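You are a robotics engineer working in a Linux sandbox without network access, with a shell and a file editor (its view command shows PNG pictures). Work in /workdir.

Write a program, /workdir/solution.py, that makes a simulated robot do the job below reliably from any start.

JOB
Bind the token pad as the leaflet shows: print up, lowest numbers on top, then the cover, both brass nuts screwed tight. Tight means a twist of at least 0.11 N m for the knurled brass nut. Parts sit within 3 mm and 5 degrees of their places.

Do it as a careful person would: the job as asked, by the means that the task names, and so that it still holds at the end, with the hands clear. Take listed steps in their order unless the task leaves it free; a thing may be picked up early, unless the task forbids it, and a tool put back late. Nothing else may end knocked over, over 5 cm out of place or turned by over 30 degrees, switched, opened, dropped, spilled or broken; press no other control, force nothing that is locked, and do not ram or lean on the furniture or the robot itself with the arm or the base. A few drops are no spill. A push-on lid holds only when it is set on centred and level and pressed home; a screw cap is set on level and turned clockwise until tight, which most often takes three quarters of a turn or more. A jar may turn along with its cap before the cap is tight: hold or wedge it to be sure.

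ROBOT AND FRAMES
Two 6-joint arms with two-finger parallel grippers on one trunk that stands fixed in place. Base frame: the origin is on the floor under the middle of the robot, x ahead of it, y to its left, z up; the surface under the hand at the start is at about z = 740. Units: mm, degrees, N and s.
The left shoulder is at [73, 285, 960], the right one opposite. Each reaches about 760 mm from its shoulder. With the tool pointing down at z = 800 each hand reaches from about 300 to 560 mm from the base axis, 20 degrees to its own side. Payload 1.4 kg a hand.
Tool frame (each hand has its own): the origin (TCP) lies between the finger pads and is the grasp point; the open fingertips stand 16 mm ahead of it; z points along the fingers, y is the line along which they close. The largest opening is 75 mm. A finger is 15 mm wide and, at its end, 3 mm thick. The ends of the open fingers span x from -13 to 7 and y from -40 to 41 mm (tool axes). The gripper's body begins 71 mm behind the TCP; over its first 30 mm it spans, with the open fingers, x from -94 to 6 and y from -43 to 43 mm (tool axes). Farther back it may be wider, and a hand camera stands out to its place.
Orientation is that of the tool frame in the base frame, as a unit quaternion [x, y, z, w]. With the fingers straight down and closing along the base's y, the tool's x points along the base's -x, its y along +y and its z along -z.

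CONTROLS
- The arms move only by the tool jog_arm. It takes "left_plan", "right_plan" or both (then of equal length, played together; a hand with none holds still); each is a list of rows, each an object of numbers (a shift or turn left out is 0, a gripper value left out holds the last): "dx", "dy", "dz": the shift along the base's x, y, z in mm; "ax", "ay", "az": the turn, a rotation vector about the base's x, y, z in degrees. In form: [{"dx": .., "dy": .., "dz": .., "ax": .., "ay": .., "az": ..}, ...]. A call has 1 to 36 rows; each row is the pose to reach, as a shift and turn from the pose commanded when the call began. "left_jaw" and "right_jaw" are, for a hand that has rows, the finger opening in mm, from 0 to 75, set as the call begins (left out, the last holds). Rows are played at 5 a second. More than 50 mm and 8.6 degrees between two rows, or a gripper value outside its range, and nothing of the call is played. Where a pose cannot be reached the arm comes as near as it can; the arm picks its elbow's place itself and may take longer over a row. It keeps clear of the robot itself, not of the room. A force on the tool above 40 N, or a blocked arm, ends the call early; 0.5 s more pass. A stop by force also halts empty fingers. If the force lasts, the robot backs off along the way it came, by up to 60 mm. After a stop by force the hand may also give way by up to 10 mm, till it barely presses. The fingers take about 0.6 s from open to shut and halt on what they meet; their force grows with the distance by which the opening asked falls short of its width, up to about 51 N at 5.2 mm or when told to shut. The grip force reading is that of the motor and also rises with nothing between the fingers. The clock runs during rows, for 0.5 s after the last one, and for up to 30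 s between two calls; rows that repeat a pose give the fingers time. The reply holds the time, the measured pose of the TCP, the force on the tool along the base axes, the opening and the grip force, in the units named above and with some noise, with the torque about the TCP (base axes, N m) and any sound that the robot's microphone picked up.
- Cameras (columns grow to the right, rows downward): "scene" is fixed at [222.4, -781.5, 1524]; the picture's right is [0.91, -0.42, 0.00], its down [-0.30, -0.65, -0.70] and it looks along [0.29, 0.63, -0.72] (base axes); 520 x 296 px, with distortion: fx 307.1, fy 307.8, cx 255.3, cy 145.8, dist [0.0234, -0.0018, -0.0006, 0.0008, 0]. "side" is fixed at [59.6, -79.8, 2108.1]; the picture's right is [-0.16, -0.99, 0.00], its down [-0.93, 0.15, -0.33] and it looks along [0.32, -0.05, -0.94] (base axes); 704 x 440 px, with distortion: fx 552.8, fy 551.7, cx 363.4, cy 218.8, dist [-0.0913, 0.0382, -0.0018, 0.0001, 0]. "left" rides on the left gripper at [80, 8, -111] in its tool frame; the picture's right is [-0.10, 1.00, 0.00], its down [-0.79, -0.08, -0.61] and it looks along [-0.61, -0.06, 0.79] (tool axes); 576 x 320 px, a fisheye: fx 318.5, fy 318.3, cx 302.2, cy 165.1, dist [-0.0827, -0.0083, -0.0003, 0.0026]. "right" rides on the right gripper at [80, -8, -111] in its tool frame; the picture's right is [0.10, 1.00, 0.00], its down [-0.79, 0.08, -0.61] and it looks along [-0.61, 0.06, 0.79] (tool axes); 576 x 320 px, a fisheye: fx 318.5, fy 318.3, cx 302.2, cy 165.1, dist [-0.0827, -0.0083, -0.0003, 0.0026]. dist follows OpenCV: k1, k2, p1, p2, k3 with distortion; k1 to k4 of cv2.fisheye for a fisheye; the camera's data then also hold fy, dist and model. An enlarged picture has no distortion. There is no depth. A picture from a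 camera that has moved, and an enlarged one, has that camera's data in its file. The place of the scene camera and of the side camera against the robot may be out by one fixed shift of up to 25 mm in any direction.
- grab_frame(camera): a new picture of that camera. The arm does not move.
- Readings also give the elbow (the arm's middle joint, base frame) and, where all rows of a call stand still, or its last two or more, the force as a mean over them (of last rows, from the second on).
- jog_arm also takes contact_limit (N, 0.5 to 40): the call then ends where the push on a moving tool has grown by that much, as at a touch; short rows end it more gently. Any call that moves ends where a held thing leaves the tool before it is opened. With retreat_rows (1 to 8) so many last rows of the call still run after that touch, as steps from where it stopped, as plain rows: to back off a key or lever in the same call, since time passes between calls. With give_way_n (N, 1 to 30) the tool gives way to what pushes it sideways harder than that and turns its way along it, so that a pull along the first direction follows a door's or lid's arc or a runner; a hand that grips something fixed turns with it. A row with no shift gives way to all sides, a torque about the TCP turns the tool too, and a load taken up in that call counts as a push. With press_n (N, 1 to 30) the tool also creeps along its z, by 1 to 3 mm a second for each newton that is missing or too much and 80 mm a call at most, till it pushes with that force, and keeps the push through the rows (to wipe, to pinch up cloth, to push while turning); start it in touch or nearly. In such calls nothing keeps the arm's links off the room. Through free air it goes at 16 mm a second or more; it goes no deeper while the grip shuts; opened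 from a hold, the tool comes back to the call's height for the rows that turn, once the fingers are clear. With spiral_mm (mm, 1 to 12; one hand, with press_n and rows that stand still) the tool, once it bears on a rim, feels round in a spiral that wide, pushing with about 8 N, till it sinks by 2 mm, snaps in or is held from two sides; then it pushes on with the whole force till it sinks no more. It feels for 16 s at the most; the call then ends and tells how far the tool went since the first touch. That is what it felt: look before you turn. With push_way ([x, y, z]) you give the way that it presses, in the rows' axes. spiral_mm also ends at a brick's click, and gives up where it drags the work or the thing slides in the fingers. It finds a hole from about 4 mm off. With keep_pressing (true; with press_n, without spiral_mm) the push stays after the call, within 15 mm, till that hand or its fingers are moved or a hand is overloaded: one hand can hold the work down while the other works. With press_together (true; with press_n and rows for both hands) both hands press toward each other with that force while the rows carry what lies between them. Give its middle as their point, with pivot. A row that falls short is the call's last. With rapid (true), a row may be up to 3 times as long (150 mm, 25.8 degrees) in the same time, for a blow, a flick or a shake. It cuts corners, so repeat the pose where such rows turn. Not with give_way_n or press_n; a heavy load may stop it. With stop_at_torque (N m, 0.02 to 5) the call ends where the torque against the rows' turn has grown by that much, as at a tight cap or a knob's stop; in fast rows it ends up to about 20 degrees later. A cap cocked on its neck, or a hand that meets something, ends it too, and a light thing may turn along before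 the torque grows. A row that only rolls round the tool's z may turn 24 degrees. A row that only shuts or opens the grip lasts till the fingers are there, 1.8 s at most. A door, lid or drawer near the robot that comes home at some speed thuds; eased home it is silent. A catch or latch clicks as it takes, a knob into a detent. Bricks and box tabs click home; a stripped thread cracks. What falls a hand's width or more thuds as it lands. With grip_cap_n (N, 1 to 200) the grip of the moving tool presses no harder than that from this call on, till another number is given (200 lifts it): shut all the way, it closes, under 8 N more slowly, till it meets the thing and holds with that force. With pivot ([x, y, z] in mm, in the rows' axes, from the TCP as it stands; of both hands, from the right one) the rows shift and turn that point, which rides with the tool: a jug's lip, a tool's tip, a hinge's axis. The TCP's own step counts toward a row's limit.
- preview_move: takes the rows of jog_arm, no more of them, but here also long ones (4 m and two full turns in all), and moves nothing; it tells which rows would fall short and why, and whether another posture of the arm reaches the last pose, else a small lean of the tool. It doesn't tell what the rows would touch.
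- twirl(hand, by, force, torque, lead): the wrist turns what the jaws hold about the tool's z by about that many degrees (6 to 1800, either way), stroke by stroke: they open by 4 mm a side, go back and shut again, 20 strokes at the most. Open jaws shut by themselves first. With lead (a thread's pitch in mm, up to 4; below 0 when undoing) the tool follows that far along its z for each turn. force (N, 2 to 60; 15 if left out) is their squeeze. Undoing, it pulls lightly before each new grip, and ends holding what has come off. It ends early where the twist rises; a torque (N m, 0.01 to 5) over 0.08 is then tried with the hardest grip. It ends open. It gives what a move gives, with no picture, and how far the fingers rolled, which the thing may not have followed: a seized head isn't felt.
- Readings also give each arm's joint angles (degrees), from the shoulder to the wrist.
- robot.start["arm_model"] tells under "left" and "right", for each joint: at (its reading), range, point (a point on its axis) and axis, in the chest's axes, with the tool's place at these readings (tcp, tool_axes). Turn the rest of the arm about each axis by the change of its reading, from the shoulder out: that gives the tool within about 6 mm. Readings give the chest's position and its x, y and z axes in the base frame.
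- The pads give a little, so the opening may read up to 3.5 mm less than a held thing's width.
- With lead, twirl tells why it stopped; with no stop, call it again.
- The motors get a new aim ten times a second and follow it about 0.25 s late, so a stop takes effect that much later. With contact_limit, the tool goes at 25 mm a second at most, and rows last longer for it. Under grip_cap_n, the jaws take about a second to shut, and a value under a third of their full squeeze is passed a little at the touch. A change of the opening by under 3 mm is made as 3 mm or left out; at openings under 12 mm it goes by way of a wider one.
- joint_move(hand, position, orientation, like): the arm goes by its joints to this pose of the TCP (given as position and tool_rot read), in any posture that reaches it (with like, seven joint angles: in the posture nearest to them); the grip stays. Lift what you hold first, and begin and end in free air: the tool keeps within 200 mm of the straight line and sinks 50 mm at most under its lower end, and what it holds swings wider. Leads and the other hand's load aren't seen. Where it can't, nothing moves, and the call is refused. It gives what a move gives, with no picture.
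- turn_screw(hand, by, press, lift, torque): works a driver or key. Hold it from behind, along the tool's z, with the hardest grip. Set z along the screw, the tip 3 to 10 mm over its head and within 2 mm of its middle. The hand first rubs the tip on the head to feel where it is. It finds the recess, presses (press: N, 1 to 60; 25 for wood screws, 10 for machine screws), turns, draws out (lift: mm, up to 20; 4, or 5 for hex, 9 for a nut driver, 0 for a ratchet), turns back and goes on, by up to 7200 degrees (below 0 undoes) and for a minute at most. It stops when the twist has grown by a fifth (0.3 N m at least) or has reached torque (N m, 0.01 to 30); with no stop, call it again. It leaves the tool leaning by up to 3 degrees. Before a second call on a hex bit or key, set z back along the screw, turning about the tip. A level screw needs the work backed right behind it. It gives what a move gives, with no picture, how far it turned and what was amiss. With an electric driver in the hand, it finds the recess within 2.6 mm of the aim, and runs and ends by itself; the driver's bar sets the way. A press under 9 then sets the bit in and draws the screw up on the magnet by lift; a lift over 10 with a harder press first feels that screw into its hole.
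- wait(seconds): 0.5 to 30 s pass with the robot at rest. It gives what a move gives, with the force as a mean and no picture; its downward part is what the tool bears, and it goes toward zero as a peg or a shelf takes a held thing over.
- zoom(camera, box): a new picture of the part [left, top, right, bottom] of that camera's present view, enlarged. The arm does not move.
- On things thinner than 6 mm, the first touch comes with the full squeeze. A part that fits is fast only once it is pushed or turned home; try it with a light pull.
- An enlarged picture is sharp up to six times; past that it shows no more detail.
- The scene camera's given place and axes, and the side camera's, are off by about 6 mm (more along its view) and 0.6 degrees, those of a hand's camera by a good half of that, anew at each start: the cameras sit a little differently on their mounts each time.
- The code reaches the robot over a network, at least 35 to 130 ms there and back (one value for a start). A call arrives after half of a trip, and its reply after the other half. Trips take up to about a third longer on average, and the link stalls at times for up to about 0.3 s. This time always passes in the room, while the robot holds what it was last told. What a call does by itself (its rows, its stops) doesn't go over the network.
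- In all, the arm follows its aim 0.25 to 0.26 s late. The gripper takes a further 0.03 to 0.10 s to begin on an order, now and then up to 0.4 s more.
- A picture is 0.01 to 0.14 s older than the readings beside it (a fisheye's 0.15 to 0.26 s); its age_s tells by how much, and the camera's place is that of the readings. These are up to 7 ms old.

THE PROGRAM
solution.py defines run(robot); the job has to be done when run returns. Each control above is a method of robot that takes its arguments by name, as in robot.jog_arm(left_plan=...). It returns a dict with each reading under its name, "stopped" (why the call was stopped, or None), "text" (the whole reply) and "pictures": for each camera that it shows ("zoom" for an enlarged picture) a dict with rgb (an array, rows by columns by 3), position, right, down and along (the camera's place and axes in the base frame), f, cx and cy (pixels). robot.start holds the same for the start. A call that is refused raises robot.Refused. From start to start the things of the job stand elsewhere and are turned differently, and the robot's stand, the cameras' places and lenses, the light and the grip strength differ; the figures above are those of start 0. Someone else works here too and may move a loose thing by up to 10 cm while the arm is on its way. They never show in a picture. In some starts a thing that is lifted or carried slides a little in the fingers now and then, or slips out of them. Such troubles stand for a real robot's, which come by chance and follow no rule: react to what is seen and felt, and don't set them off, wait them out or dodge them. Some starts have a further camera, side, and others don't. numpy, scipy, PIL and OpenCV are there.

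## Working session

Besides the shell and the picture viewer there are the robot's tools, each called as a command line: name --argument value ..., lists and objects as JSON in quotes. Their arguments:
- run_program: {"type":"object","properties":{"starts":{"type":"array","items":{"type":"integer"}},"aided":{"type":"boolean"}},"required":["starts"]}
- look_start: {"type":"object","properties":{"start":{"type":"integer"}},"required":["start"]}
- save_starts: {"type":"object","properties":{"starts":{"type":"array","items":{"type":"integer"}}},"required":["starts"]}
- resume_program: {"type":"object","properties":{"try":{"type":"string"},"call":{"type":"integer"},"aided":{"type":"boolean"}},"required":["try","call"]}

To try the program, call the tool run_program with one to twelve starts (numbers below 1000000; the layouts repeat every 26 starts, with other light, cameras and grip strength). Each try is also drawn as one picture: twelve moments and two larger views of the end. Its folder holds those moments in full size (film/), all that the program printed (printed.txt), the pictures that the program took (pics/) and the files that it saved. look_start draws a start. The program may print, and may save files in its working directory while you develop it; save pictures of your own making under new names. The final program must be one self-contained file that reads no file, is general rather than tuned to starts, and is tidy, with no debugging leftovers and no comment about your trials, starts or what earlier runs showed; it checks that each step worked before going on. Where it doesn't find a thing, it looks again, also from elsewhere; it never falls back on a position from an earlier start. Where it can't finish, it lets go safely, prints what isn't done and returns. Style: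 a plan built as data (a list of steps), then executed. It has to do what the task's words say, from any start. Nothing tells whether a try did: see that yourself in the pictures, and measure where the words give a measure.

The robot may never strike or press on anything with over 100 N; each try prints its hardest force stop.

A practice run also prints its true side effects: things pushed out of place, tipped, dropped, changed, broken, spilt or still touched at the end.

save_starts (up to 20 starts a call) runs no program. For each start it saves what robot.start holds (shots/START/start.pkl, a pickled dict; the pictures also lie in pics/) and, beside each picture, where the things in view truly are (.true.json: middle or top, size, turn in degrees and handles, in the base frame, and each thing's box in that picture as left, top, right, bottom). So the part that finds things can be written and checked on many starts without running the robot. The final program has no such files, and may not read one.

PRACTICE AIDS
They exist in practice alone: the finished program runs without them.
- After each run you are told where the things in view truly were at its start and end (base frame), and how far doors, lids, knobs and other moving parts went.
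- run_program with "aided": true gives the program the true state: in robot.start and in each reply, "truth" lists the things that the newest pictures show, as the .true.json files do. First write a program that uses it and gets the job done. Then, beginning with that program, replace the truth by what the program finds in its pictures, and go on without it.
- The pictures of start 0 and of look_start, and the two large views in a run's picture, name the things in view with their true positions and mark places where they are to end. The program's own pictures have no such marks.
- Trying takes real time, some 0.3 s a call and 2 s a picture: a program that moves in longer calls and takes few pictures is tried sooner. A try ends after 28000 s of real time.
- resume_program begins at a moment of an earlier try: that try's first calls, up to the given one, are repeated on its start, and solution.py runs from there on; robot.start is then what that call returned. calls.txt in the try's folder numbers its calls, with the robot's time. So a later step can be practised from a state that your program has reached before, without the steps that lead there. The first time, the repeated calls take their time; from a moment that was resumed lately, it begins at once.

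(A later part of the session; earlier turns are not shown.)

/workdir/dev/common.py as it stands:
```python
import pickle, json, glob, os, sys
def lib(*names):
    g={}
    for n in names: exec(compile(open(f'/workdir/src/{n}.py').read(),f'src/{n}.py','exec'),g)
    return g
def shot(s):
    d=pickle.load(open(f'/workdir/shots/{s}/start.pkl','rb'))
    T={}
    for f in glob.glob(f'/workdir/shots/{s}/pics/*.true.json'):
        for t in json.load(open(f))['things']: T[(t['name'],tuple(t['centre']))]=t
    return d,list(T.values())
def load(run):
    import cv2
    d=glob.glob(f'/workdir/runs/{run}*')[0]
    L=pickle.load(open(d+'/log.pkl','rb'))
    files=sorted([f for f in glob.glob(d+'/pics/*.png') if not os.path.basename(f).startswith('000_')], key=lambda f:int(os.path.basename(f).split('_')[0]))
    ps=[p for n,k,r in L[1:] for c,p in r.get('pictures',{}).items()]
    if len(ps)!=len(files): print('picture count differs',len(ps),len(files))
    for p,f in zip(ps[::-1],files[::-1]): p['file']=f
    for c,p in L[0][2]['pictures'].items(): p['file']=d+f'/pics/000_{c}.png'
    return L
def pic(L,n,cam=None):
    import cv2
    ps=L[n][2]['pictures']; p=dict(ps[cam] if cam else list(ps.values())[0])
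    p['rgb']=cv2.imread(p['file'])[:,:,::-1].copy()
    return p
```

```bash
cd /workdir && grep -n -v -E " fit yellow False| cal " runs/083_start115/dbg.txt | awk -F: '$1>150 && $1<420' | cut -c1-170 | head -70; grep -c . runs/083_start115/dbg.txt; grep "fit yellow True" runs/083_start115/dbg.txt | head -12 | cut -c1-140
```

```text
151:130 inhand [-0.18 -0.05  0.11 -0.35  0.1  -0.06]
152:131 round [ 374.77 -131.23  795.  ] tilt 0.0 score 0.87 found 1.0 err 0.069
153:132 round [ 478.76 -135.97  795.  ] tilt 0.0 score 0.91 found 1.0 err 0.05
154:132 posts 104.09279902427444 [-0.1  -0.05  0.13]
155:135 round [ 374.41 -131.19  795.13] tilt 0.0 score 0.87 found 1.0 err 0.038
156:135 close [-0.36  0.14 -0.  ] [  0.22 -29.72  -0.63] [ 0.18  0.35 -0.92]
157:136 settle True [-0.94 -0.18  0.04 -0.92 -0.18 -0.33]
158:137 settle False [-0.58 -0.94  0.16 -0.55 -0.73 -0.22]
159:138 settle True [0.59 0.53 0.09 0.56 0.45 0.52]
160:139 settle False [ 0.29 -0.46 -0.12  0.26 -0.53  0.32]
161:141 fit blue True [1.   1.   0.68 0.64 1.   1.  ] [ 425.56 -151.5   810.64] -2.79 tilt 6.18 []
162:141 inhand [ 0.22  0.31 -0.06  0.14 -0.01 -0.01]
163:144 fit blue True [1.   1.   0.68 0.61 0.69 0.62] [ 422.49 -154.15  786.99] -2.78 tilt 0.68 []
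164:144 inhand [-0.27 -0.12  0.05 -0.05 -0.08 -0.03]
165:144 RESULT blue PASS [17.89 18.  ] [-0.8 -0.7 -0.5]
166:145 lowered [ 0.21  1.5   1.63 -0.14  0.27 -0.09] [ 0.5 -0.7  0.7]
167:146 sink 2.5 [ 0.61  0.77 -0.81] [-0.3 -1.1  0.7]
168:147 sink 2.5 [-0.3   0.08 -0.8 ] [-0.8 -0.7  3.2]
169:152 fit blue True [0.88 1.   0.98 1.   0.06 0.69] [ 422.91 -152.71  755.07] -2.75 tilt 0.21 [6.   0.64 0.14]
172:152 seat blue [0.76 0.37] 0.22382585446952732 True
173:152 seat blue [0.76 0.37] 0.22382585446952732 True
174:152 seat blue [0.76 0.37] 0.22382585446952732 True
175:155 fit blue True [0.96 1.   0.84 0.48 0.56 0.69] [ 423.57 -154.55  755.01] -2.88 tilt 0.81 [6.   0.64 0.13]
177:156 round [ 372.36 -135.14  795.  ] tilt 0.0 score 0.84 found 1.0 err 0.075
178:157 round [ 476.04 -140.66  795.  ] tilt 0.0 score 0.78 found 1.0 err 0.068
179:157 unseen blue []
180:158 CHECKPOINT blue2 158
181:161 fit green True [1. 1. 1. 1. 1. 1.] [ 433.59 -289.67  749.73] -24.42 tilt 0.2 [6.   0.64 0.13]
183:161 seat green [-13.73 -13.93] 0.15940555680334392 False
184:161 move green True right 0 grip [0. 0. 8.] 360 0 to [ 423.79 -154.55  763.7 ] -3 stance 0
185:164 fit green True [1. 1. 1. 1. 1. 1.] [ 434.18 -289.67  749.17] -24.4 tilt 0.03 [6.   0.61 0.13]
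187:167 fit green True [1. 1. 1. 1. 1. 1.] [ 434.   -290.01  749.57] -24.43 tilt 0.06 [6.   0.64 0.13]
189:168 at grasp [ 0.38  0.03  0.67  0.14 -0.06  0.21] [-0.3 -0.2  1. ]
190:169 shut [-0.73  0.89 -1.29  0.15  0.05 -0.04] 53.8 16.9
191:174 fit green True [1.   1.   0.68 0.61 1.   0.88] [ 431.22 -289.26  826.72] -24.19 tilt 0.42 []
192:174 inhand [-0.63  0.64 -0.26 -0.04 -0.01  0.24]
193:177 fit green True [1.   1.   0.68 0.59 1.   0.88] [ 446.38 -234.7   828.46] -2.98 tilt 0.44 []
194:177 inhand [ 0.13  0.07  0.17  0.15  0.16 -0.16]
195:178 round [ 372.62 -135.23  795.  ] tilt 0.0 score 0.86 found 1.0 err 0.104
196:179 round [ 476.17 -140.65  795.  ] tilt 0.0 score 0.91 found 1.0 err 0.057
197:179 posts 103.69279335163579 [-0.07 -0.07 -0.44]
198:182 round [ 372.15 -134.91  794.56] tilt 0.0 score 0.87 found 1.0 err 0.047
199:182 close [-0.49  0.01 -0.  ] [ -1.41 -31.1   -1.36] [ 0.19  0.36 -0.92]
200:183 settle True [1.25 1.24 1.8  1.26 1.24 2.14]
201:184 settle False [0.14 0.45 1.48 0.17 0.44 2.03]
202:185 settle False [ 0.83  0.54 -0.61  0.86  0.53 -0.07]
203:186 settle False [ 0.83 -0.32 -1.09  0.85 -0.33 -0.55]
204:187 settle True [-0.39 -0.68 -0.33 -0.39 -0.46 -0.59]
205:188 settle False [-0.41  0.46  0.84 -0.4   0.89  0.59]
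206:189 settle False [-0.15 -0.69 -0.05 -0.17 -0.67 -0.33]
207:191 fit green True [1.   1.   0.68 0.61 1.   1.  ] [ 423.29 -156.32  810.5 ] -2.84 tilt 5.67 []
208:191 inhand [-0.21 -0.05  0.68  0.03 -0.07  0.02]
209:194 fit green True [1.   1.   0.7  0.64 0.69 0.69] [ 423.85 -157.34  783.81] -3.05 tilt 0.73 []
210:194 inhand [ 0.19 -0.15 -0.46 -0.28 -0.   -0.05]
211:194 RESULT green PASS [20.07 21.23] [ 2.6  0.4 -1.2]
212:195 lowered [ 1.41  0.29  5.   -0.37 -0.27  0.04] [ 0.  -0.5  0.2]
213:196 sink 5.5 [-0.03 -0.04 -4.46] [ 1.1 -0.1 -0.3]
214:197 sink 2.5 [ 0.    0.09 -0.4 ] [-0.2 -0.7  2.3]
215:202 fit green True [0.83 1.   0.93 1.   0.56 0.75] [ 424.95 -157.49  764.37] -2.96 tilt 0.09 [6.   0.67 0.13]
218:202 seat green [0.59 0.43] 0.10016533289968607 True
219:202 seat green [0.59 0.43] 0.10016533289968607 True
220:202 seat green [0.59 0.43] 0.10016533289968607 True
221:205 fit green True [0.96 1.   0.84 0.86 0.62 0.69] [ 425.55 -159.41  764.7 ] -3.13 tilt 0.51 [6.   0.69 0.13]
223:206 round [ 374.35 -138.7   795.  ] tilt 0.0 score 0.87 found 1.0 err 0.065
224:207 round [ 478.04 -144.76  795.  ] tilt 0.0 score 0.83 found 1.0 err 0.114
225:207 unseen green []
226:208 CHECKPOINT green3 208
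256:Trouble: the yellow is nowhere to be seen
267:Trouble: the yellow is nowhere to be seen
287:Trouble: the yellow is nowhere to be seen
839
319 fit yellow True [1.   0.   0.77 0.45 0.   1.  ] [436.16 141.2  750.56] -37.17 tilt 0.37 [6.   0.61 0.14]
319 fit yellow True [1.   0.   0.77 0.45 0.   1.  ] [436.17 141.19 750.55] -37.17 tilt 0.38 [20.    0.58  0.14]
319 fit yellow True [1.   0.   0.77 0.45 0.   1.  ] [436.17 141.19 750.56] -37.17 tilt 0.38 [20.    0.58  0.14]
319 fit yellow True [1.   0.   0.77 0.45 0.   1.  ] [436.16 141.2  750.56] -37.17 tilt 0.37 [20.    0.58  0.14]
319 fit yellow True [1.   0.   0.77 0.45 0.   1.  ] [436.16 141.2  750.56] -37.17 tilt 0.38 [20.    0.58  0.14]
319 fit yellow True [0.96 0.   0.82 0.34 0.12 0.19] [440.18 138.18 750.09] -36.78 tilt 4.33 [20.    0.14  0.14]
319 fit yellow True [1.   0.   0.77 0.45 0.   1.  ] [436.17 141.19 750.57] -37.17 tilt 0.39 [20.    0.58  0.14]
319 fit yellow True [1.   0.   0.77 0.45 0.   1.  ] [436.18 141.19 750.57] -37.17 tilt 0.43 [20.    0.61  0.14]
322 fit yellow True [1.   0.08 0.59 0.48 0.06 1.  ] [435.66 141.23 750.06] -37.19 tilt 0.25 [6.   0.61 0.14]
325 fit yellow True [1.   0.04 0.73 0.66 0.   1.  ] [435.96 141.2  749.75] -37.19 tilt 0.1 [6.   0.58 0.14]
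325 fit yellow True [1.   0.04 0.73 0.66 0.   1.  ] [435.96 141.2  749.75] -37.19 tilt 0.1 [20.    0.58  0.14]
325 fit yellow True [1.   0.04 0.73 0.66 0.   1.  ] [435.96 141.2  749.75] -37.19 tilt 0.09 [20.    0.22  0.14]
```

```bash
cd /workdir/dev && python3 v2.py 083_start115 3 0.6 1 220 224 252 277 && cp t.png t1.png; python3 v2.py 083_start111 4 0.5 1 167 168 173 179 185 186 187
```

```text
(no output)
```

View /workdir/dev/t1.png

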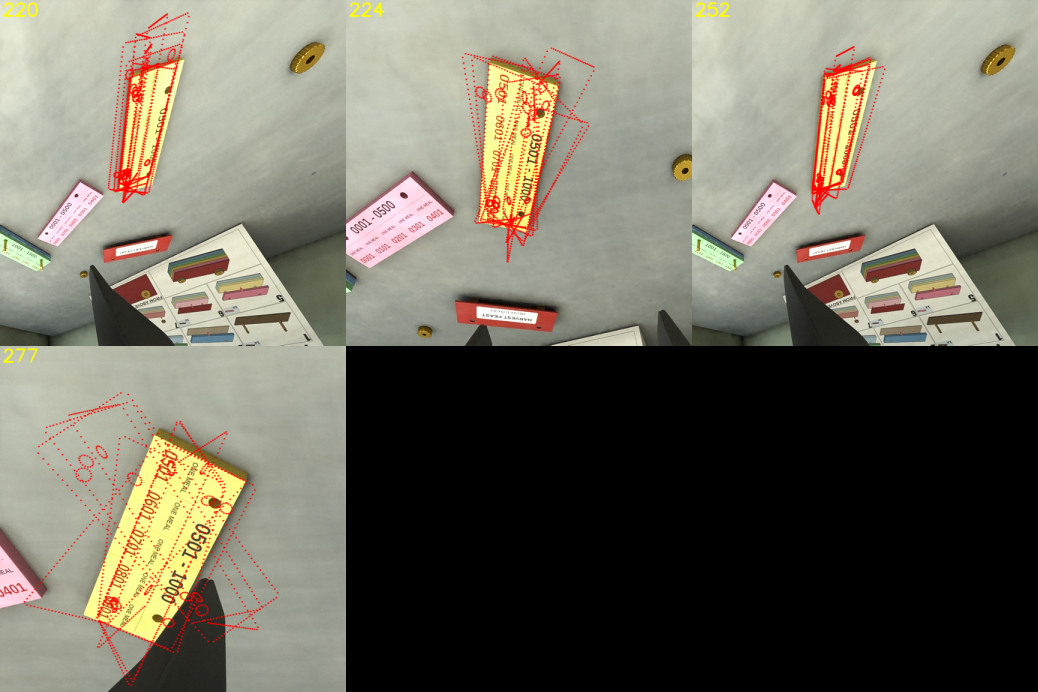

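View /workdir/dev/t.png

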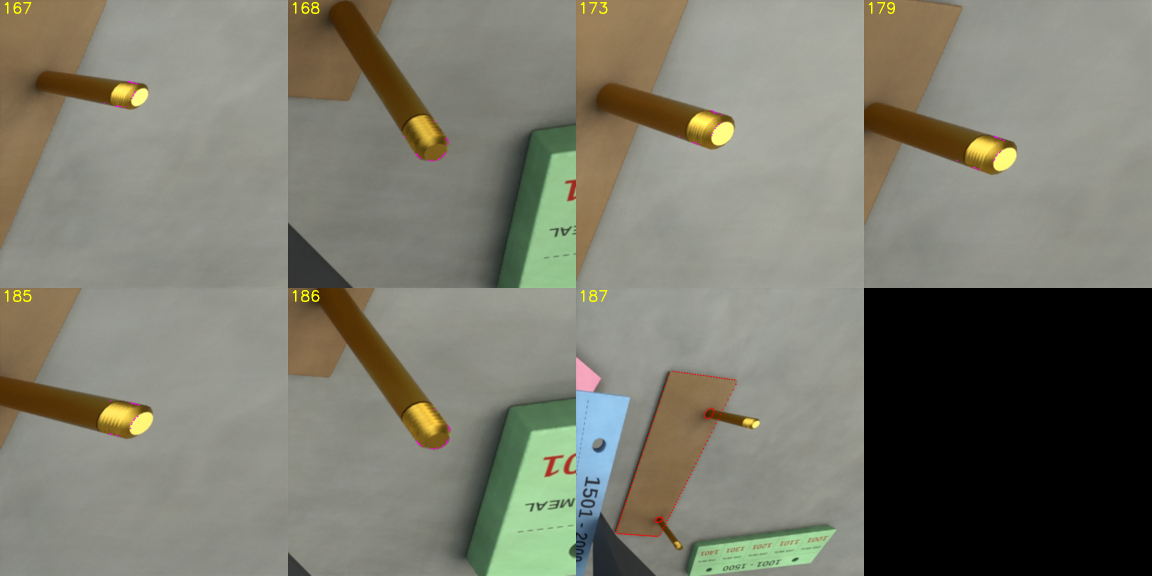

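```bash
cd /workdir && cat src/c_vision.py
```

```text
# ------------------------------------------------------------------- parts

TABLE = 740.0
LENGTH, WIDTH = 150.0, 54.0
HOLES = np.array([[-52.0, 17.0, 0.0], [52.0, 17.0, 0.0]])
HOLE_RADIUS, POST_RADIUS, POST_TOP = 3.67, 3.0, 55.0
NUT_RADIUS, NUT_HEIGHT, NUT_BORE = 11.0, 11.0, 3.2
NUT_PROFILE = ((10.2, 0), (10.85, 0.7), (10.85, 10.3), (10.2, 11))
NUT_FACE = NUT_PROFILE[:2]      # all that looks like brass where the nut's side mirrors the cover
POST_PROFILE = ((1.9, 0), (3.15, 2), (3.15, 7))
HALF_TURN = flat_pose(0, 0, 0, 180)
THICKNESS = {"board": 3.7, "blue": 10.0, "green": 10.0, "yellow": 10.0, "pink": 10.0, "cover": 3.0}

# hue (middle, half width), least saturation and least value, against the table's grey
COLOURS = {"board": (29, 9, 0.27, 0.30), "blue": (213, 16, 0.20, 0.45), "green": (126, 24, 0.14, 0.45),
           "yellow": (48, 9, 0.35, 0.45), "pink": (334, 16, 0.20, 0.45), "cover": (2, 11, 0.38, 0.30),
           "brass": (42, 12, 0.42, 0.12)}


def slab_corners(border=0.0, heights=(0.0,)):
    return np.array(list(itertools.product((-LENGTH / 2 - border, LENGTH / 2 + border),
                                           (-WIDTH / 2 - border, WIDTH / 2 + border), heights)))


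def nut_points(border=0.0):
    return np.vstack([(NUT_RADIUS + border) * ring(24) - drop * UP for drop in (0, NUT_HEIGHT)])


def height_of(name):
    return NUT_HEIGHT if name == "nut" else THICKNESS[name]


def body_of(name):
    """The corner points of a part, in its own frame."""
    return nut_points() if name == "nut" else slab_corners(0, (0, -THICKNESS[name]))


def foot_of(name, frame):
    """The height of a part's lowest point."""
    return apply(frame, body_of(name))[:, 2].min()


def gripper_hulls(width):
    """Corner points, in the tool frame, of both fingers and of the gripper's body."""
    hulls = []
    for side in (-1, 1):
        inner = side * width / 2
        hulls.append([(x, inner + side * y, z) for x, y, z in (
            (8, 0, 17), (-10, 0, 17), (8, 5, 17), (-10, 5, 17), (8, 14, -20), (-45, 0, -20),
            (8, 0, -71), (-96, 0, -62), (8, 34, -62), (-96, 34, -62))])
    hulls.append([(x, y, z) for x in (-96, 8) for y in (-60, 60) for z in (-64, -100)])
    return [np.array(hull, float) for hull in hulls]


def silhouette(view, points):
    """The mask of a convex body with these corner points."""
    mask = np.zeros(view.rgb.shape[:2], np.uint8)
    pixels = view.project(points)
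    pixels = pixels[(abs(pixels) < 1.5e4).all(1)]
    if len(pixels):
        cv2.fillConvexPoly(mask, cv2.convexHull(pixels.round().astype(np.int32)), 1)
    return mask > 0


def read_colours(view, cast, hulls):
    """Gives the view its colours against the table's grey, and a mask of what these bodies leave free."""
    view.free = np.ones(view.rgb.shape[:2], np.uint8)
    for hull in hulls:
        dense = hull[:, None] + (hull - hull[:, None]) * np.linspace(0, 1, 5)[:, None, None, None]
        view.free[silhouette(view, dense.reshape(-1, 3))] = 0
    view.smooth = cv2.GaussianBlur(view.rgb, (0, 0), 0.7)
    pixels = view.project(table_grid((470, -60), (260, 480), 4.0, TABLE))
    seen = view.shows(pixels) & (sample(view.free, pixels) > 0)
    colours = sample(view.smooth, pixels)[seen] if seen.sum() > 200 else view.smooth[::4, ::4].reshape(-1, 3)
    if cast is None:
        light = colours[colours.mean(1) >= np.percentile(colours.mean(1), 40)]
        cast = np.median(light / light.mean(1, keepdims=True), 0)
    colours = colours / cast
    grey = colours[np.ptp(colours, axis=1) < 0.16 * colours.max(1)]
    level = np.percentile((grey if len(grey) > 50 else colours).mean(1), 65)
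    view.cast = cast
    view.hsv = cv2.cvtColor((view.smooth / (cast * max(level, 20))).astype(np.float32), cv2.COLOR_RGB2HSV)
    return view


def table_grid(middle, half, step, height):
    """Points of a level grid; rows go along x and columns along y."""
    xs, ys = (m + np.arange(-int(h / step), int(h / step) + 1) * step for m, h in zip(middle, half))
    return np.stack(np.meshgrid(xs, ys, [height], indexing="ij"), -1)[:, :, 0]


def coloured(hsv, name):
    hue, spread, saturation, value = COLOURS[name]
    return (abs(wrap(hsv[..., 0] - hue)) < spread) & (hsv[..., 1] > saturation) & (hsv[..., 2] > value)


def filled(mask):
    """The mask with its print, labels and holes filled in."""
    out = cv2.morphologyEx(mask.astype(np.uint8), cv2.MORPH_OPEN, np.ones((2, 2), np.uint8), anchor=(0, 0))
    out = (cv2.dilate(out, np.ones((5, 5), np.uint8)) > 0) & mask
    out = cv2.morphologyEx(out.astype(np.uint8), cv2.MORPH_CLOSE, np.ones((3, 3), np.uint8))
    cv2.drawContours(out, cv2.findContours(out, cv2.RETR_EXTERNAL, cv2.CHAIN_APPROX_SIMPLE)[0], -1, 1, -1)
    return out.astype(np.float32)


def slab_mask(view, name):
    """Where the picture has a slab's colour; the cover's white label counts as its own."""
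    mask = filled(coloured(view.hsv, name))
    spanned = np.zeros_like(mask)
    if name == "cover":
        for contour in cv2.findContours(mask.astype(np.uint8), cv2.RETR_EXTERNAL, cv2.CHAIN_APPROX_SIMPLE)[0]:
            cv2.fillConvexPoly(spanned, cv2.convexHull(contour), 1)
    return np.maximum(mask, spanned * (view.hsv[..., 2] > 1.15))


def slab_outline(thickness, eye, with_sides):
    """Points on a slab's edges with their outward directions and the number of their edge."""
    points, outward, edge = [], [], []
    for number, (out, reach, half) in enumerate((((1, 0, 0), LENGTH, WIDTH), ((-1, 0, 0), LENGTH, WIDTH),
                                                 ((0, 1, 0), WIDTH, LENGTH), ((0, -1, 0), WIDTH, LENGTH))):
        out = np.array(out, float)
        along = np.linspace(2.5 - half / 2, half / 2 - 2.5, 24 if half == WIDTH else 44)
        drop = thickness if with_sides and eye @ out > reach / 2 else 0.0
        points.append(out * reach / 2 + along[:, None] * np.cross(UP, out) - drop * UP)
        outward.append(np.tile(out, (len(along), 1)))
        edge.append(np.full(len(along), number))
    return np.vstack(points), np.vstack(outward), np.concatenate(edge)


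def hole_outline():
    return (np.vstack([hole + HOLE_RADIUS * ring(16) for hole in HOLES]), np.tile(-ring(16), (2, 1)),
            np.repeat([4, 5], 16))


def image_normals(view, frame, points, outward, along=None):
    """Where edge points show, and the picture's directions across their edges."""
    along = np.cross(UP, outward) if along is None else along
    pixels = view.project(apply(frame, points))
    tangent = unit(view.project(apply(frame, points + 0.2 * along)) - pixels)
    normals = tangent[:, ::-1] * [1, -1]
    sign = np.sign(((view.project(apply(frame, points + 0.2 * outward)) - pixels) * normals).sum(1))
    return pixels, normals * sign[:, None]


def unhidden(view, pixels, normals):
    probes = pixels[:, None] + normals[:, None] * np.array([-4, 0, 4])[:, None]
    return (view.shows(probes) & (sample(view.free, probes) > 0)).all(1)


def mask_edges(view, mask, pixels, normals, reach, least=0.6):
    """How far along the normals the mask ends."""
    steps = np.arange(-reach - 4, reach + 5)
    profile = sample(mask, pixels[:, None] + normals[:, None] * steps[:, None])
    total = np.cumsum(profile, 1)
    drop = (2 * total[:, 4:-4] - total[:, :-8] - total[:, 8:]) / 4
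    best = (drop - 0.25 * abs(steps[4:-4]) / reach).argmax(1)
    offsets = steps[4:-4][best] + 0.5
    found = drop[np.arange(len(best)), best] > least
    return offsets, found & unhidden(view, pixels + normals * offsets[:, None], normals)


def colour_edges(view, pixels, normals, reach=3.5):
    """How far along the normals the colour has half left that of the inside."""
    steps = np.arange(-reach - 1, reach + 0.1, 0.5)
    profile = sample(view.smooth, pixels[:, None] + normals[:, None] * steps[:, None])
    change = np.linalg.norm(profile - profile[:, :3].mean(1, keepdims=True), axis=2)
    half = change.max(1) / 2
    after = np.maximum((change > half[:, None]).argmax(1), 1)
    rows = np.arange(len(after))
    low, high = change[rows, after - 1], change[rows, after]
    offsets = steps[after - 1] + 0.5 * (half - low) / np.maximum(high - low, 1e-3)
    return offsets, (half > 6) & (abs(offsets) < reach - 1) & unhidden(view, pixels, normals)


def adjust(view, frame, points, normals, targets, prior, leeway, tolerance):
    """Moves a frame till its edge points show on their targets; leeway is the prior's spread."""
    for _ in range(4):
        world = apply(frame, points)
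        pixels = view.project(world)
        errors = ((pixels - targets) * normals).sum(1)
        slopes = np.stack([((view.project(world + 0.01 * axis) - pixels) * normals).sum(1) / 0.01
                           for axis in np.eye(3)], 1)
        jacobian = np.hstack([slopes, np.radians(np.cross(world - frame[:3, 3], slopes))])
        weights = 1 / (1 + (errors / tolerance) ** 2) ** 2 / (2 * tolerance) ** 2
        away = difference(frame, prior)
        information = jacobian.T @ (jacobian * weights[:, None]) + np.diag(1 / leeway ** 2)
        step = -np.linalg.solve(information, jacobian.T @ (weights * errors) + away / leeway ** 2)
        frame = pose(frame[:3, 3] + step[:3], from_rotvec(step[3:]) @ frame[:3, :3])
    return frame, errors, np.linalg.inv(information)


class Fit:
    """A slab's frame (the middle of its top, y toward the holes) and how well the picture bears it out."""

    def __init__(self, frame, support, covariance):
        self.frame, self.support, self.covariance = frame, support, covariance
        spread = np.sqrt(np.diag(covariance))
        self.good = bool(support[:4].sum() > 1.5 and spread[:3].max() < 2.0 and spread[3:].max() < 1.5)


def fit_slab(view, name, guess, leeway=(40, 40, 15, 6, 6, 20), reach=24, holes=True):
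    leeway, frame = np.array(leeway, float), guess
    mask = slab_mask(view, name)
    for span in [r for r in (48, 24, 24, 12, 8, 4) if r <= reach]:
        eye = apply(inverse(frame), view.pose[:3, 3])
        points, outward, _ = slab_outline(THICKNESS[name], eye, True)
        pixels, normals = image_normals(view, frame, points, outward)
        offsets, found = mask_edges(view, mask, pixels, normals, span)
        targets = pixels + normals * offsets[:, None]
        frame = adjust(view, frame, points[found], normals[found], targets[found], guess, leeway,
                       max(span / 2, 1.5))[0]
    for tolerance in (2.0, 1.0, 0.6):
        outline = slab_outline(THICKNESS[name], frame[:3, 3], False)
        if holes and name != "board":
            outline = [np.concatenate(pair) for pair in zip(outline, hole_outline())]
        points, outward, edge = outline
        pixels, normals = image_normals(view, frame, points, outward)
        offsets, found = colour_edges(view, pixels, normals)
        found &= sample(mask, (pixels - 4 * normals)[None])[0] > 0.5
        targets = pixels + normals * offsets[:, None]
        frame, errors, covariance = adjust(view, frame, points[found], normals[found], targets[found], guess,
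                                           leeway, tolerance)
    support = np.bincount(edge[found][abs(errors) < 0.8], minlength=6) / np.maximum(np.bincount(edge, minlength=6), 1)
    return Fit(frame, support, covariance)


def search_slab(view, name, height, middle=(480, -50), half=(370, 640), step=4.0):
    """The level places that explain a slab's colour, best first, each with the share of the slab that shows."""
    grid = table_grid(middle, half, step, height)
    pixels = view.project(grid)
    seen = view.shows(pixels) & (sample(view.free, pixels) > 0)
    hsv = sample(view.hsv, pixels.round())
    own = (sample(slab_mask(view, name), pixels) > 0.5) & seen
    if own.sum() * step ** 2 < 1500:
        return []
    bare = seen & ~own & (hsv[..., 2] > 0.6) & (hsv[..., 2] < 1.35)
    paper = seen & ~own & (hsv[..., 2] > 1.35) & (hsv[..., 1] < 0.22)
    inside, around = own.astype(np.float32) - bare, 0.7 * (own | paper).astype(np.float32)
    span = np.arange(-int(95 / step), int(95 / step) + 1) * step
    yaws, scores = np.arange(0, 180, 5), []
    for yaw in yaws:
        along, across = (abs(span[:, None] * d[0] + span * d[1]) for d in (heading(yaw), heading(yaw + 90)))
        beyond = np.maximum(along - LENGTH / 2, across - WIDTH / 2)
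        body = np.clip(0.5 - beyond / step, 0, 1).astype(np.float32)
        band = ((beyond > 5) & (beyond < 16)).astype(np.float32)
        scores.append((cv2.filter2D(inside, -1, body, borderType=cv2.BORDER_CONSTANT)
                       - cv2.filter2D(around, -1, band, borderType=cv2.BORDER_CONSTANT)) / body.sum())
    best, score, places = np.argmax(scores, 0), np.max(scores, 0), []
    while len(places) < 3 and score.max() > 0.3:
        peak = np.unravel_index(score.argmax(), score.shape)
        places.append((flat_pose(*grid[peak], yaws[best[peak]]), float(score[peak])))
        score[np.linalg.norm(grid - grid[peak], axis=2) < 90] = 0
    return places


def search_blob(view, name, height, middle):
    """The level place of the largest patch of a slab's colour near there, whatever its shape; or None."""
    grid = table_grid(middle, (130, 130), 2.0, height)
    pixels = view.project(grid)
    own = (sample(slab_mask(view, name) * view.free, pixels) > 0.5) & view.shows(pixels)
    if own.sum() < 300:
        return None
    labels = cv2.connectedComponents(own.astype(np.uint8))[1]
    points = grid[labels == np.bincount(labels[own]).argmax()]
    along = np.linalg.eigh(np.cov(points.T))[1][:, -1]
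    return flat_pose(*points.mean(0), np.degrees(np.arctan2(along[1], along[0])))


def print_share(view, frame):
    """How much of a slab's upper face is printed on."""
    pixels = view.project(apply(frame, table_grid((0, 0), (LENGTH / 2 - 5, WIDTH / 2 - 4), 0.5, 0)))
    face = sample(view.smooth, pixels).mean(2).astype(np.uint8)
    ground = cv2.medianBlur(face, 25).astype(float)
    seen = view.shows(pixels) & (sample(view.free, pixels) > 0)
    return ((abs(face - ground) > 0.2 * ground) & seen).sum() / max(seen.sum(), 1)


def search_nuts(view):
    """The frames (middle of the top) of brass blobs that have a nut's shape and stand on the table."""
    mask = filled(coloured(view.hsv, "brass") & (view.free > 0)).astype(np.uint8)
    count, labels, stats, centres = cv2.connectedComponentsWithStats(mask)
    nuts = []
    for label in range(1, count):
        ray = view.ray(centres[label])
        if stats[label, cv2.CC_STAT_AREA] < 30 or ray[2] > -0.15:
            continue
        middle = view.pose[:3, 3] + ray * (TABLE + NUT_HEIGHT / 2 - view.pose[2, 3]) / ray[2]
        frame = pose(middle + NUT_HEIGHT / 2 * UP)
        blob, body = labels == label, silhouette(view, apply(frame, nut_points()))
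        wide, near = (silhouette(view, apply(frame, nut_points(border))) for border in (9, 3))
        around = view.hsv[wide & ~near]
        if (blob & body).sum() > 0.48 * (blob | body).sum() and 200 < middle[0] < 790 and abs(middle[1]) < 680:
            if np.mean((around[:, 1] < 0.3) & (around[:, 2] < 1.45)) > 0.55:
                nuts.append(frame)
    return nuts


def brassiness(view):
    hue, saturation = view.hsv[..., 0], view.hsv[..., 1]
    return np.clip((saturation - 0.48) / 0.28, 0, 1) * np.clip((24 - abs(hue - 40)) / 8, 0, 1)


def nut_map(view):
    """The map of brass, with the glare that a nut's flat face may throw."""
    glare = (view.smooth[..., :2].min(2) > 235) & (view.hsv[..., 1] > 0.3)
    return np.maximum(brassiness(view), glare)


def revolved(profile):
    """Points of a round body, from the radii and depths of its rings."""
    return np.vstack([radius * ring(48) - depth * UP for radius, depth in profile])


def round_outline(view, frame, profile, shafted):
    """The body's outermost points for all directions of the picture, but for those toward its shaft."""
    points, normals = revolved(profile), ring(48)[:, :2]
    if shafted:
        top, below = view.project(apply(frame, [[0, 0, 0], [0, 0, -10]]))
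        normals = normals[normals @ unit(below - top) < 0.1]
    pixels = view.project(apply(frame, points))
    outermost = (pixels @ normals.T).argmax(0)
    return points[outermost], pixels[outermost], normals


def pixels_per_mm(view, frame):
    return np.linalg.norm(np.subtract(*view.project([frame[:3, 3], frame[:3, 3] + view.pose[:3, 0]])))


def match_round(view, brass, guess, profile, shafted=False):
    """How well a round body, set like the guess, matches a map of brass at best; and its frame there."""
    centred = copy.copy(view)
    centred.centre = view.centre - view.project(guess[:3, 3]) + np.array(brass.shape[::-1]) // 2
    body = silhouette(centred, apply(guess, revolved(profile)))
    band = silhouette(centred, apply(guess, revolved([(r + 2.5, d + 2 * e) for r, d in profile for e in (-1, 1)])))
    if shafted:
        band &= ~silhouette(centred, apply(guess, revolved([(POST_RADIUS + 0.7, 3), (POST_RADIUS + 0.7, 50)])))
    band &= ~body
    pattern = (body / max(body.sum(), 1) - band / max(band.sum(), 1)).astype(np.float32)
    score = cv2.filter2D(brass, -1, pattern, borderType=cv2.BORDER_CONSTANT)
    ray = view.ray(np.array(np.unravel_index(score.argmax(), score.shape)[::-1]))
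    return score.max(), pose(view.pose[:3, 3] + ray * (guess[2, 3] - view.pose[2, 3]) / ray[2], guess[:3, :3])


def fit_round(view, brass, guess, profile, leeway, shafted=False):
    """The frame (middle of the top) of a round body in a map of brass, or None where it doesn't show."""
    leeway, scale = np.array(leeway, float), pixels_per_mm(view, guess)
    score, frame = match_round(view, brass, guess, profile, shafted)
    if score < 0.35:
        return None
    for reach in (2.0, 1.0, 0.6, 0.4):
        points, pixels, normals = round_outline(view, frame, profile, shafted)
        offsets, found = mask_edges(view, brass, pixels, normals, int(reach * scale) + 2, 0.25)
        if not shafted and reach < 1:
            rim = NUT_BORE * ring(24)
            at, inward = image_normals(view, frame, rim, -ring(24))
            shift, seen = colour_edges(view, at, inward, 0.8 * scale)
            points, pixels, normals = np.vstack([points, rim]), np.vstack([pixels, at]), np.vstack([normals, inward])
            offsets, found = np.append(offsets, shift), np.append(found, seen)
        targets = pixels + normals * offsets[:, None]
        frame, errors, _ = adjust(view, frame, points[found], normals[found], targets[found], guess, leeway,
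                                  0.3 * reach * scale)
    debug_round(view, frame, targets[found], score, found.mean(), errors / scale)
    tolerance, share = (0.3, 0.5) if shafted else (0.45, 0.33)
    return frame if (abs(errors) < tolerance * scale).sum() > share * len(points) else None


def fit_post(view, guess):
    """The frame of a post's head near the guess, or None. Yellow paper round it is taken off the map of brass,
    and glare on its top is filled in."""
    brass = brassiness(view)
    around = sample(brass, view.project(apply(guess, [radius * ring(48) for radius in (6, 8, 10)])))
    ground = min(np.percentile(around, 65), 0.6)
    disc = cv2.getStructuringElement(cv2.MORPH_ELLIPSE, (2 * int(2.4 * pixels_per_mm(view, guess)) + 1,) * 2)
    brass = cv2.morphologyEx(np.maximum(brass - ground, 0) / (1 - ground), cv2.MORPH_CLOSE, disc)
    return fit_round(view, brass, guess, POST_PROFILE, (10, 10, 0.01, 0.01, 0.01, 0.01), shafted=True)


def fit_nut(view, guess, normal=UP):
    """The frame of a nut near the guess, or None. Its size tells its distance but roughly, so it is moved
    along the line of sight toward the plane with that normal in which the guess lies."""
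    brass, leeway = nut_map(view), (30, 30, 10, 0.05, 0.05, 0.05)
    frame = fit_round(view, brass, guess, NUT_PROFILE, leeway)
    if frame is None and match_round(view, brass, guess, NUT_FACE)[0] > 0.75:
        frame = fit_round(view, brass, guess, NUT_FACE, leeway)
    if frame is None or abs(frame[2, 3] - guess[2, 3]) > 14:
        return None
    sight = frame[:3, 3] - view.pose[:3, 3]
    slope, gap = unit(sight) @ normal, (guess - frame)[:3, 3] @ normal
    return shifted(frame, unit(sight) * gap * slope / (slope ** 2 + 35 ** 2 / (sight @ sight)))


def fit_loose_nut(view, guess):
    """The same for a nut that may also stand on its rim."""
    brass = nut_map(view)
    score, place = match_round(view, brass, guess, NUT_PROFILE)
    score = max(score, match_round(view, brass, guess, NUT_FACE)[0])
    rims = [place @ pose(rot=turn(heading(yaw), 90)) @ pose(NUT_HEIGHT / 2 * UP) for yaw in range(0, 180, 15)]
    scores = [match_round(view, brass, rim, NUT_PROFILE)[0] for rim in rims] if score < 0.8 else [0]
    debug('stance', round(score, 2), round(max(scores), 2))
    if max(score, *scores) < 0.55:
        return None
    return fit_nut(view, rims[np.argmax(scores)] if max(scores) > max(score + 0.08, 0.6) else guess)


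def search_pad(view, pad):
    """The rough frames of the nuts on the pad, loose or on its posts."""
    grid = apply(pad, table_grid((0, 0), (LENGTH / 2 + 14, WIDTH / 2 + 14), 1.0, NUT_HEIGHT + 2))
    radii = np.hypot(*np.mgrid[-10:11, -10:11])
    face = ((radii > 4) & (radii < 10)).astype(np.float32)
    score = cv2.filter2D(sample(nut_map(view), view.project(grid)), -1, face / face.sum())
    nuts = []
    while score.max() > 0.45:
        peak = grid[np.unravel_index(score.argmax(), score.shape)]
        nuts.append(pose(peak))
        score[np.linalg.norm(grid - peak, axis=2) < 21] = 0
    return nuts


def facing(view, name, frame):
    """The frame or its half turn, whichever has the holes or posts on its +y side, and how clear that is."""
    scores = []
    for side in (frame, frame @ HALF_TURN):
        if name == "board":
            points = HOLES[:, None] + np.linspace(6, POST_TOP - 5, 16)[:, None] * UP
            pixels = view.project(apply(side, points))
            hsv = sample(view.hsv, pixels.round())
            marks = coloured(hsv, "brass") & (hsv[..., 1] > 0.58)
        else:
            pixels = view.project(apply(side, HOLES[:, None] + np.vstack([ring(6) * 1.0, ring(12) * 2.3])))
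            paper = np.median(sample(view.smooth, view.project(apply(side, HOLES[:, None] + ring(24) * 6.5))), 1)
            change = np.linalg.norm(sample(view.smooth, pixels) - paper[:, None], axis=2)
            marks = change > 0.22 * np.linalg.norm(paper, axis=1)[:, None]
        seen = view.shows(pixels) & (sample(view.free, pixels) > 0)
        scores.append((marks & seen).sum() / seen.sum() if seen.sum() > 8 else 0.5)
    return (frame if scores[0] >= scores[1] else frame @ HALF_TURN), abs(scores[0] - scores[1])


def fingertip(view, tip):
    """The pixel of the fingertip that is expected at this frame's origin, or None where it isn't clear."""
    middle, ahead, beside = view.project(apply(tip, [[0, 0, 0], [0, 0, 1], [0, 1, 0]]))
    across = beside - middle
    onward = across[::-1] * [1, -1]
    onward *= np.sign(onward @ (ahead - middle))
    a, b = np.meshgrid(np.arange(-18, 18, 0.1), np.arange(-22, 14, 0.1))
    pixels = middle + a[..., None] * across + b[..., None] * onward
    value = sample(view.smooth, pixels).max(2)
    dark = (value < (np.percentile(value[:60], 15) + np.percentile(value, 65)) / 2).astype(np.uint8)
    labels = cv2.connectedComponents(cv2.morphologyEx(dark, cv2.MORPH_OPEN, np.ones((5, 5), np.uint8)))[1]
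    if not labels[0].any():
        return None
    finger = labels == np.bincount(labels[0][labels[0] > 0]).argmax()
    cap = finger & (b > b[finger].max() - 2.0)
    return pixels[cap].mean(0) if 450 < cap.sum() < 850 else None
```

```bash
cd /workdir && cat dev/v2.py; cat dev/harness.py | head -90; ls dev/*.py | tr '\n' ' '
```

```text
from common import *; from draw import *
import cv2, numpy as np
G=lib('a_geom','b_cam','c_vision'); globals().update(G)
def getview(L,n):
    r=L[n][2]; v=View(pic(L,n)); d=r['view']; v.pose=d['pose']; v.tool=d['tool']; v.width=d['width']; v.hand=d['hand']
    return read_colours(v,d['cast'],[apply(d['tool'],h) for h in d.get('hulls',gripper_hulls(d['width']))])
if __name__=='__main__':
    run,cols,sc,g=sys.argv[1],int(sys.argv[2]),float(sys.argv[3]),float(sys.argv[4])
    L=load(run); ims=[]
    ns=[n for n,(a,k,r) in enumerate(L) if n and r.get('view')]
    sel=[]
    for a in sys.argv[5:]:
        if a=='wide': sel+=[n for n in ns if L[n][1]['box'][2]-L[n][1]['box'][0]>440]
        elif '-' in a: lo,hi=map(int,a.split('-')); sel+=[n for n in ns if lo<=n<=hi]
        else: sel.append(int(a))
    for n in sel or ns:
        v=getview(L,n); im=(255*(v.rgb[:,:,::-1]/255.)**(1/g)).astype(np.uint8).copy()
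        for name,F in L[n][2].get('fits',[]): draw_fit(G,v,name,v.pose@F,im)
        for P in L[n][2].get('marks',[]):
            for p in P: cv2.circle(im,(int(p[0]*16),int(p[1]*16)),12,(255,0,255),-1,cv2.LINE_AA,4)
        cv2.putText(im,str(n),(4,26),0,1.0,(0,255,255),2); ims.append(im)
    tile(ims,cols,'/workdir/dev/t.png',sc)


# ======== development harness ========
import pickle as _pickle, time as _time, traceback as _tb
class _Log:
    def __init__(s, robot):
        s._r = robot; s.start = robot.start; s.Refused = robot.Refused; s.log = [('start', {}, s._strip(robot.start))]; s.n = 0
    def _strip(s, r):
        o = {k: v for k, v in r.items() if k != 'pictures'}
        o['pictures'] = {c: {k: v for k, v in p.items() if k != 'rgb'} for c, p in r.get('pictures', {}).items()}
        return o
    def __getattr__(s, name):
        f = getattr(s._r, name)
        def g(**kw):
            s.n += 1
            try:
                r = f(**kw)
            except s.Refused as e:
                s.log.append((name, kw, {'refused': str(e)})); print('REFUSED', s.n, name, e); raise
            s.log.append((name, kw, s._strip(r)))
            for c, p in r.get('pictures', {}).items():
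                p['call'] = s.n
            return r
        return g
_run = run
def run(robot):
    L = _Log(robot); globals()['LOG'] = L
    t = _time.time()
    try:
        _run(L)
    except Exception:
        print(_tb.format_exc())
    finally:
        _pickle.dump(L.log, open('log.pkl', 'wb'))
        print('real', round(_time.time() - t), 'calls', L.n)
_dbg = open('dbg.txt', 'w')
_print = print
def print(*a, **k):
    _print(*a, **k, file=_dbg); _dbg.flush()
    if a and str(a[0]).startswith(('Traceback', 'Trouble', 'real', 'Not done', 'Done')): _print(*a, **k)
np.set_printoptions(suppress=True, precision=2, linewidth=190)
def debug(*a):
    print(LOG.n, *a)
def debug_view(arm, view, hulls):
    LOG.log[-1][2]['view'] = dict(pose=view.pose.copy(), tool=arm.tool(), width=float(arm.reading('width')), cast=view.cast, hand=arm.hand, hulls=hulls)
    view.call = LOG.n
def debug_fit(arm, view, name, fit, *more):
    LOG.log[view.call][2].setdefault('fits', []).append((name, inverse(view.pose) @ fit.frame))
    debug('fit', name, fit.good, fit.support, fit.frame[:3, 3], round(yaw_of(fit.frame), 2), 'tilt', round(tilt_of(fit.frame), 2), np.array(more))
def debug_round(view, frame, targets, score, found, errors):
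    LOG.log[view.call][2].setdefault('marks', []).append(targets)
    LOG.log[view.call][2].setdefault('rounds', []).append(inverse(view.pose) @ frame)
    debug('round', frame[:3, 3], 'tilt', round(tilt_of(frame), 2), 'score', round(float(score), 2), 'found', round(found, 2), 'err', round(float(np.median(abs(errors))) if len(errors) else 9, 3))
def checkpoint(b, tag):
    b.link.call('wait', seconds=0.5)
    state = dict(call=LOG.n + BASE, bench={k: v for k, v in vars(b).items() if k not in ('link', 'arms', 'calibration')}, cal=vars(b.calibration),
                 arms=[{k: v for k, v in vars(a).items() if k not in ('link', 'calibration', 'kinematics', 'lens')} for a in b.arms],
                 kin=[vars(a.kinematics) for a in b.arms], lens=[{**vars(a.lens), 'rgb': a.lens.rgb.shape} for a in b.arms])
    _pickle.dump(state, open(f'ck_{tag}.pkl', 'wb')); debug('CHECKPOINT', tag, state['call'])
BASE = 0
def restore(robot):
    import base64, zlib
    global BASE
    st = _pickle.loads(zlib.decompress(base64.b64decode(STATE))); BASE = st['call']
    def make(cls, d):
        o = cls.__new__(cls); vars(o).update(d); return o
    b = make(Bench, {'bumps': [], 'blind_spots': [], 'printed': {}, **st['bench']}); b.link = Link(robot); b.calibration = make(Calibration, {'sightings': collections.Counter(), **st['cal']})
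    b.arms = [make(Arm, {**a, 'link': b.link, 'calibration': b.calibration, 'kinematics': make(Kinematics, k), 'lens': make(View, {**l, 'rgb': np.zeros(l['rgb'])})})
              for a, k, l in zip(st['arms'], st['kin'], st['lens'])]
    for a in b.arms: a.zeroed = a.kinematics.solve(pointing(a.kinematics.base * [1, 1, 0] + ZEROED_AT, 0))
    return b
dev/a1.py dev/col.py dev/common.py dev/draw.py dev/e1.py dev/e10.py dev/e2.py dev/e3.py dev/e4.py dev/e5.py dev/e6.py dev/e7.py dev/e8.py dev/e9.py dev/final.py dev/final_v1.py dev/final_v2.py dev/harness.py dev/kin0.py dev/meas.py dev/mont.py dev/n1.py dev/n2.py dev/n3.py dev/n4.py dev/n5.py dev/nc.py dev/nutz.py dev/ov.py dev/p1.py dev/rd.py dev/res.py dev/s1.py dev/slips.py dev/sub.py dev/t_cal.py dev/t_err.py dev/t_face.py dev/t_far.py dev/t_fit.py dev/t_flip.py dev/t_fr.py dev/t_glare.py dev/t_heads.py dev/t_kin.py dev/t_lean.py dev/t_model0.py dev/t_model1.py dev/t_model2.py dev/t_model3.py dev/t_model4.py dev/t_model5.py dev/t_numbers.py dev/t_nut.py dev/t_nut2.py dev/t_nut3.py dev/t_nutx.py dev/t_pad.py dev/t_plan.py dev/t_post0.py dev/t_prev.py dev/t_prev2.py dev/t_prev3.py dev/t_reach.py dev/t_round.py dev/t_shift.py dev/t_slides.py dev/t_tip.py dev/tight.py dev/tile.py dev/v.py dev/v2.py dev/v3.py dev/x1.py dev/x2.py dev/x20.py dev/x21.py dev/x22.py dev/x23.py dev/x24.py dev/x25.py dev/x26.py dev/x27.py dev/x28.py dev/x29.py dev/x3.py dev/x30.py dev/x31.py dev/x32.py dev/x33.py dev/x34.py dev/x35.py dev/x36.py dev/x4.py dev/x40.py dev/x_common.py dev/xdrop.py dev/xnd.py dev/xp.py dev/xq.py 
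```

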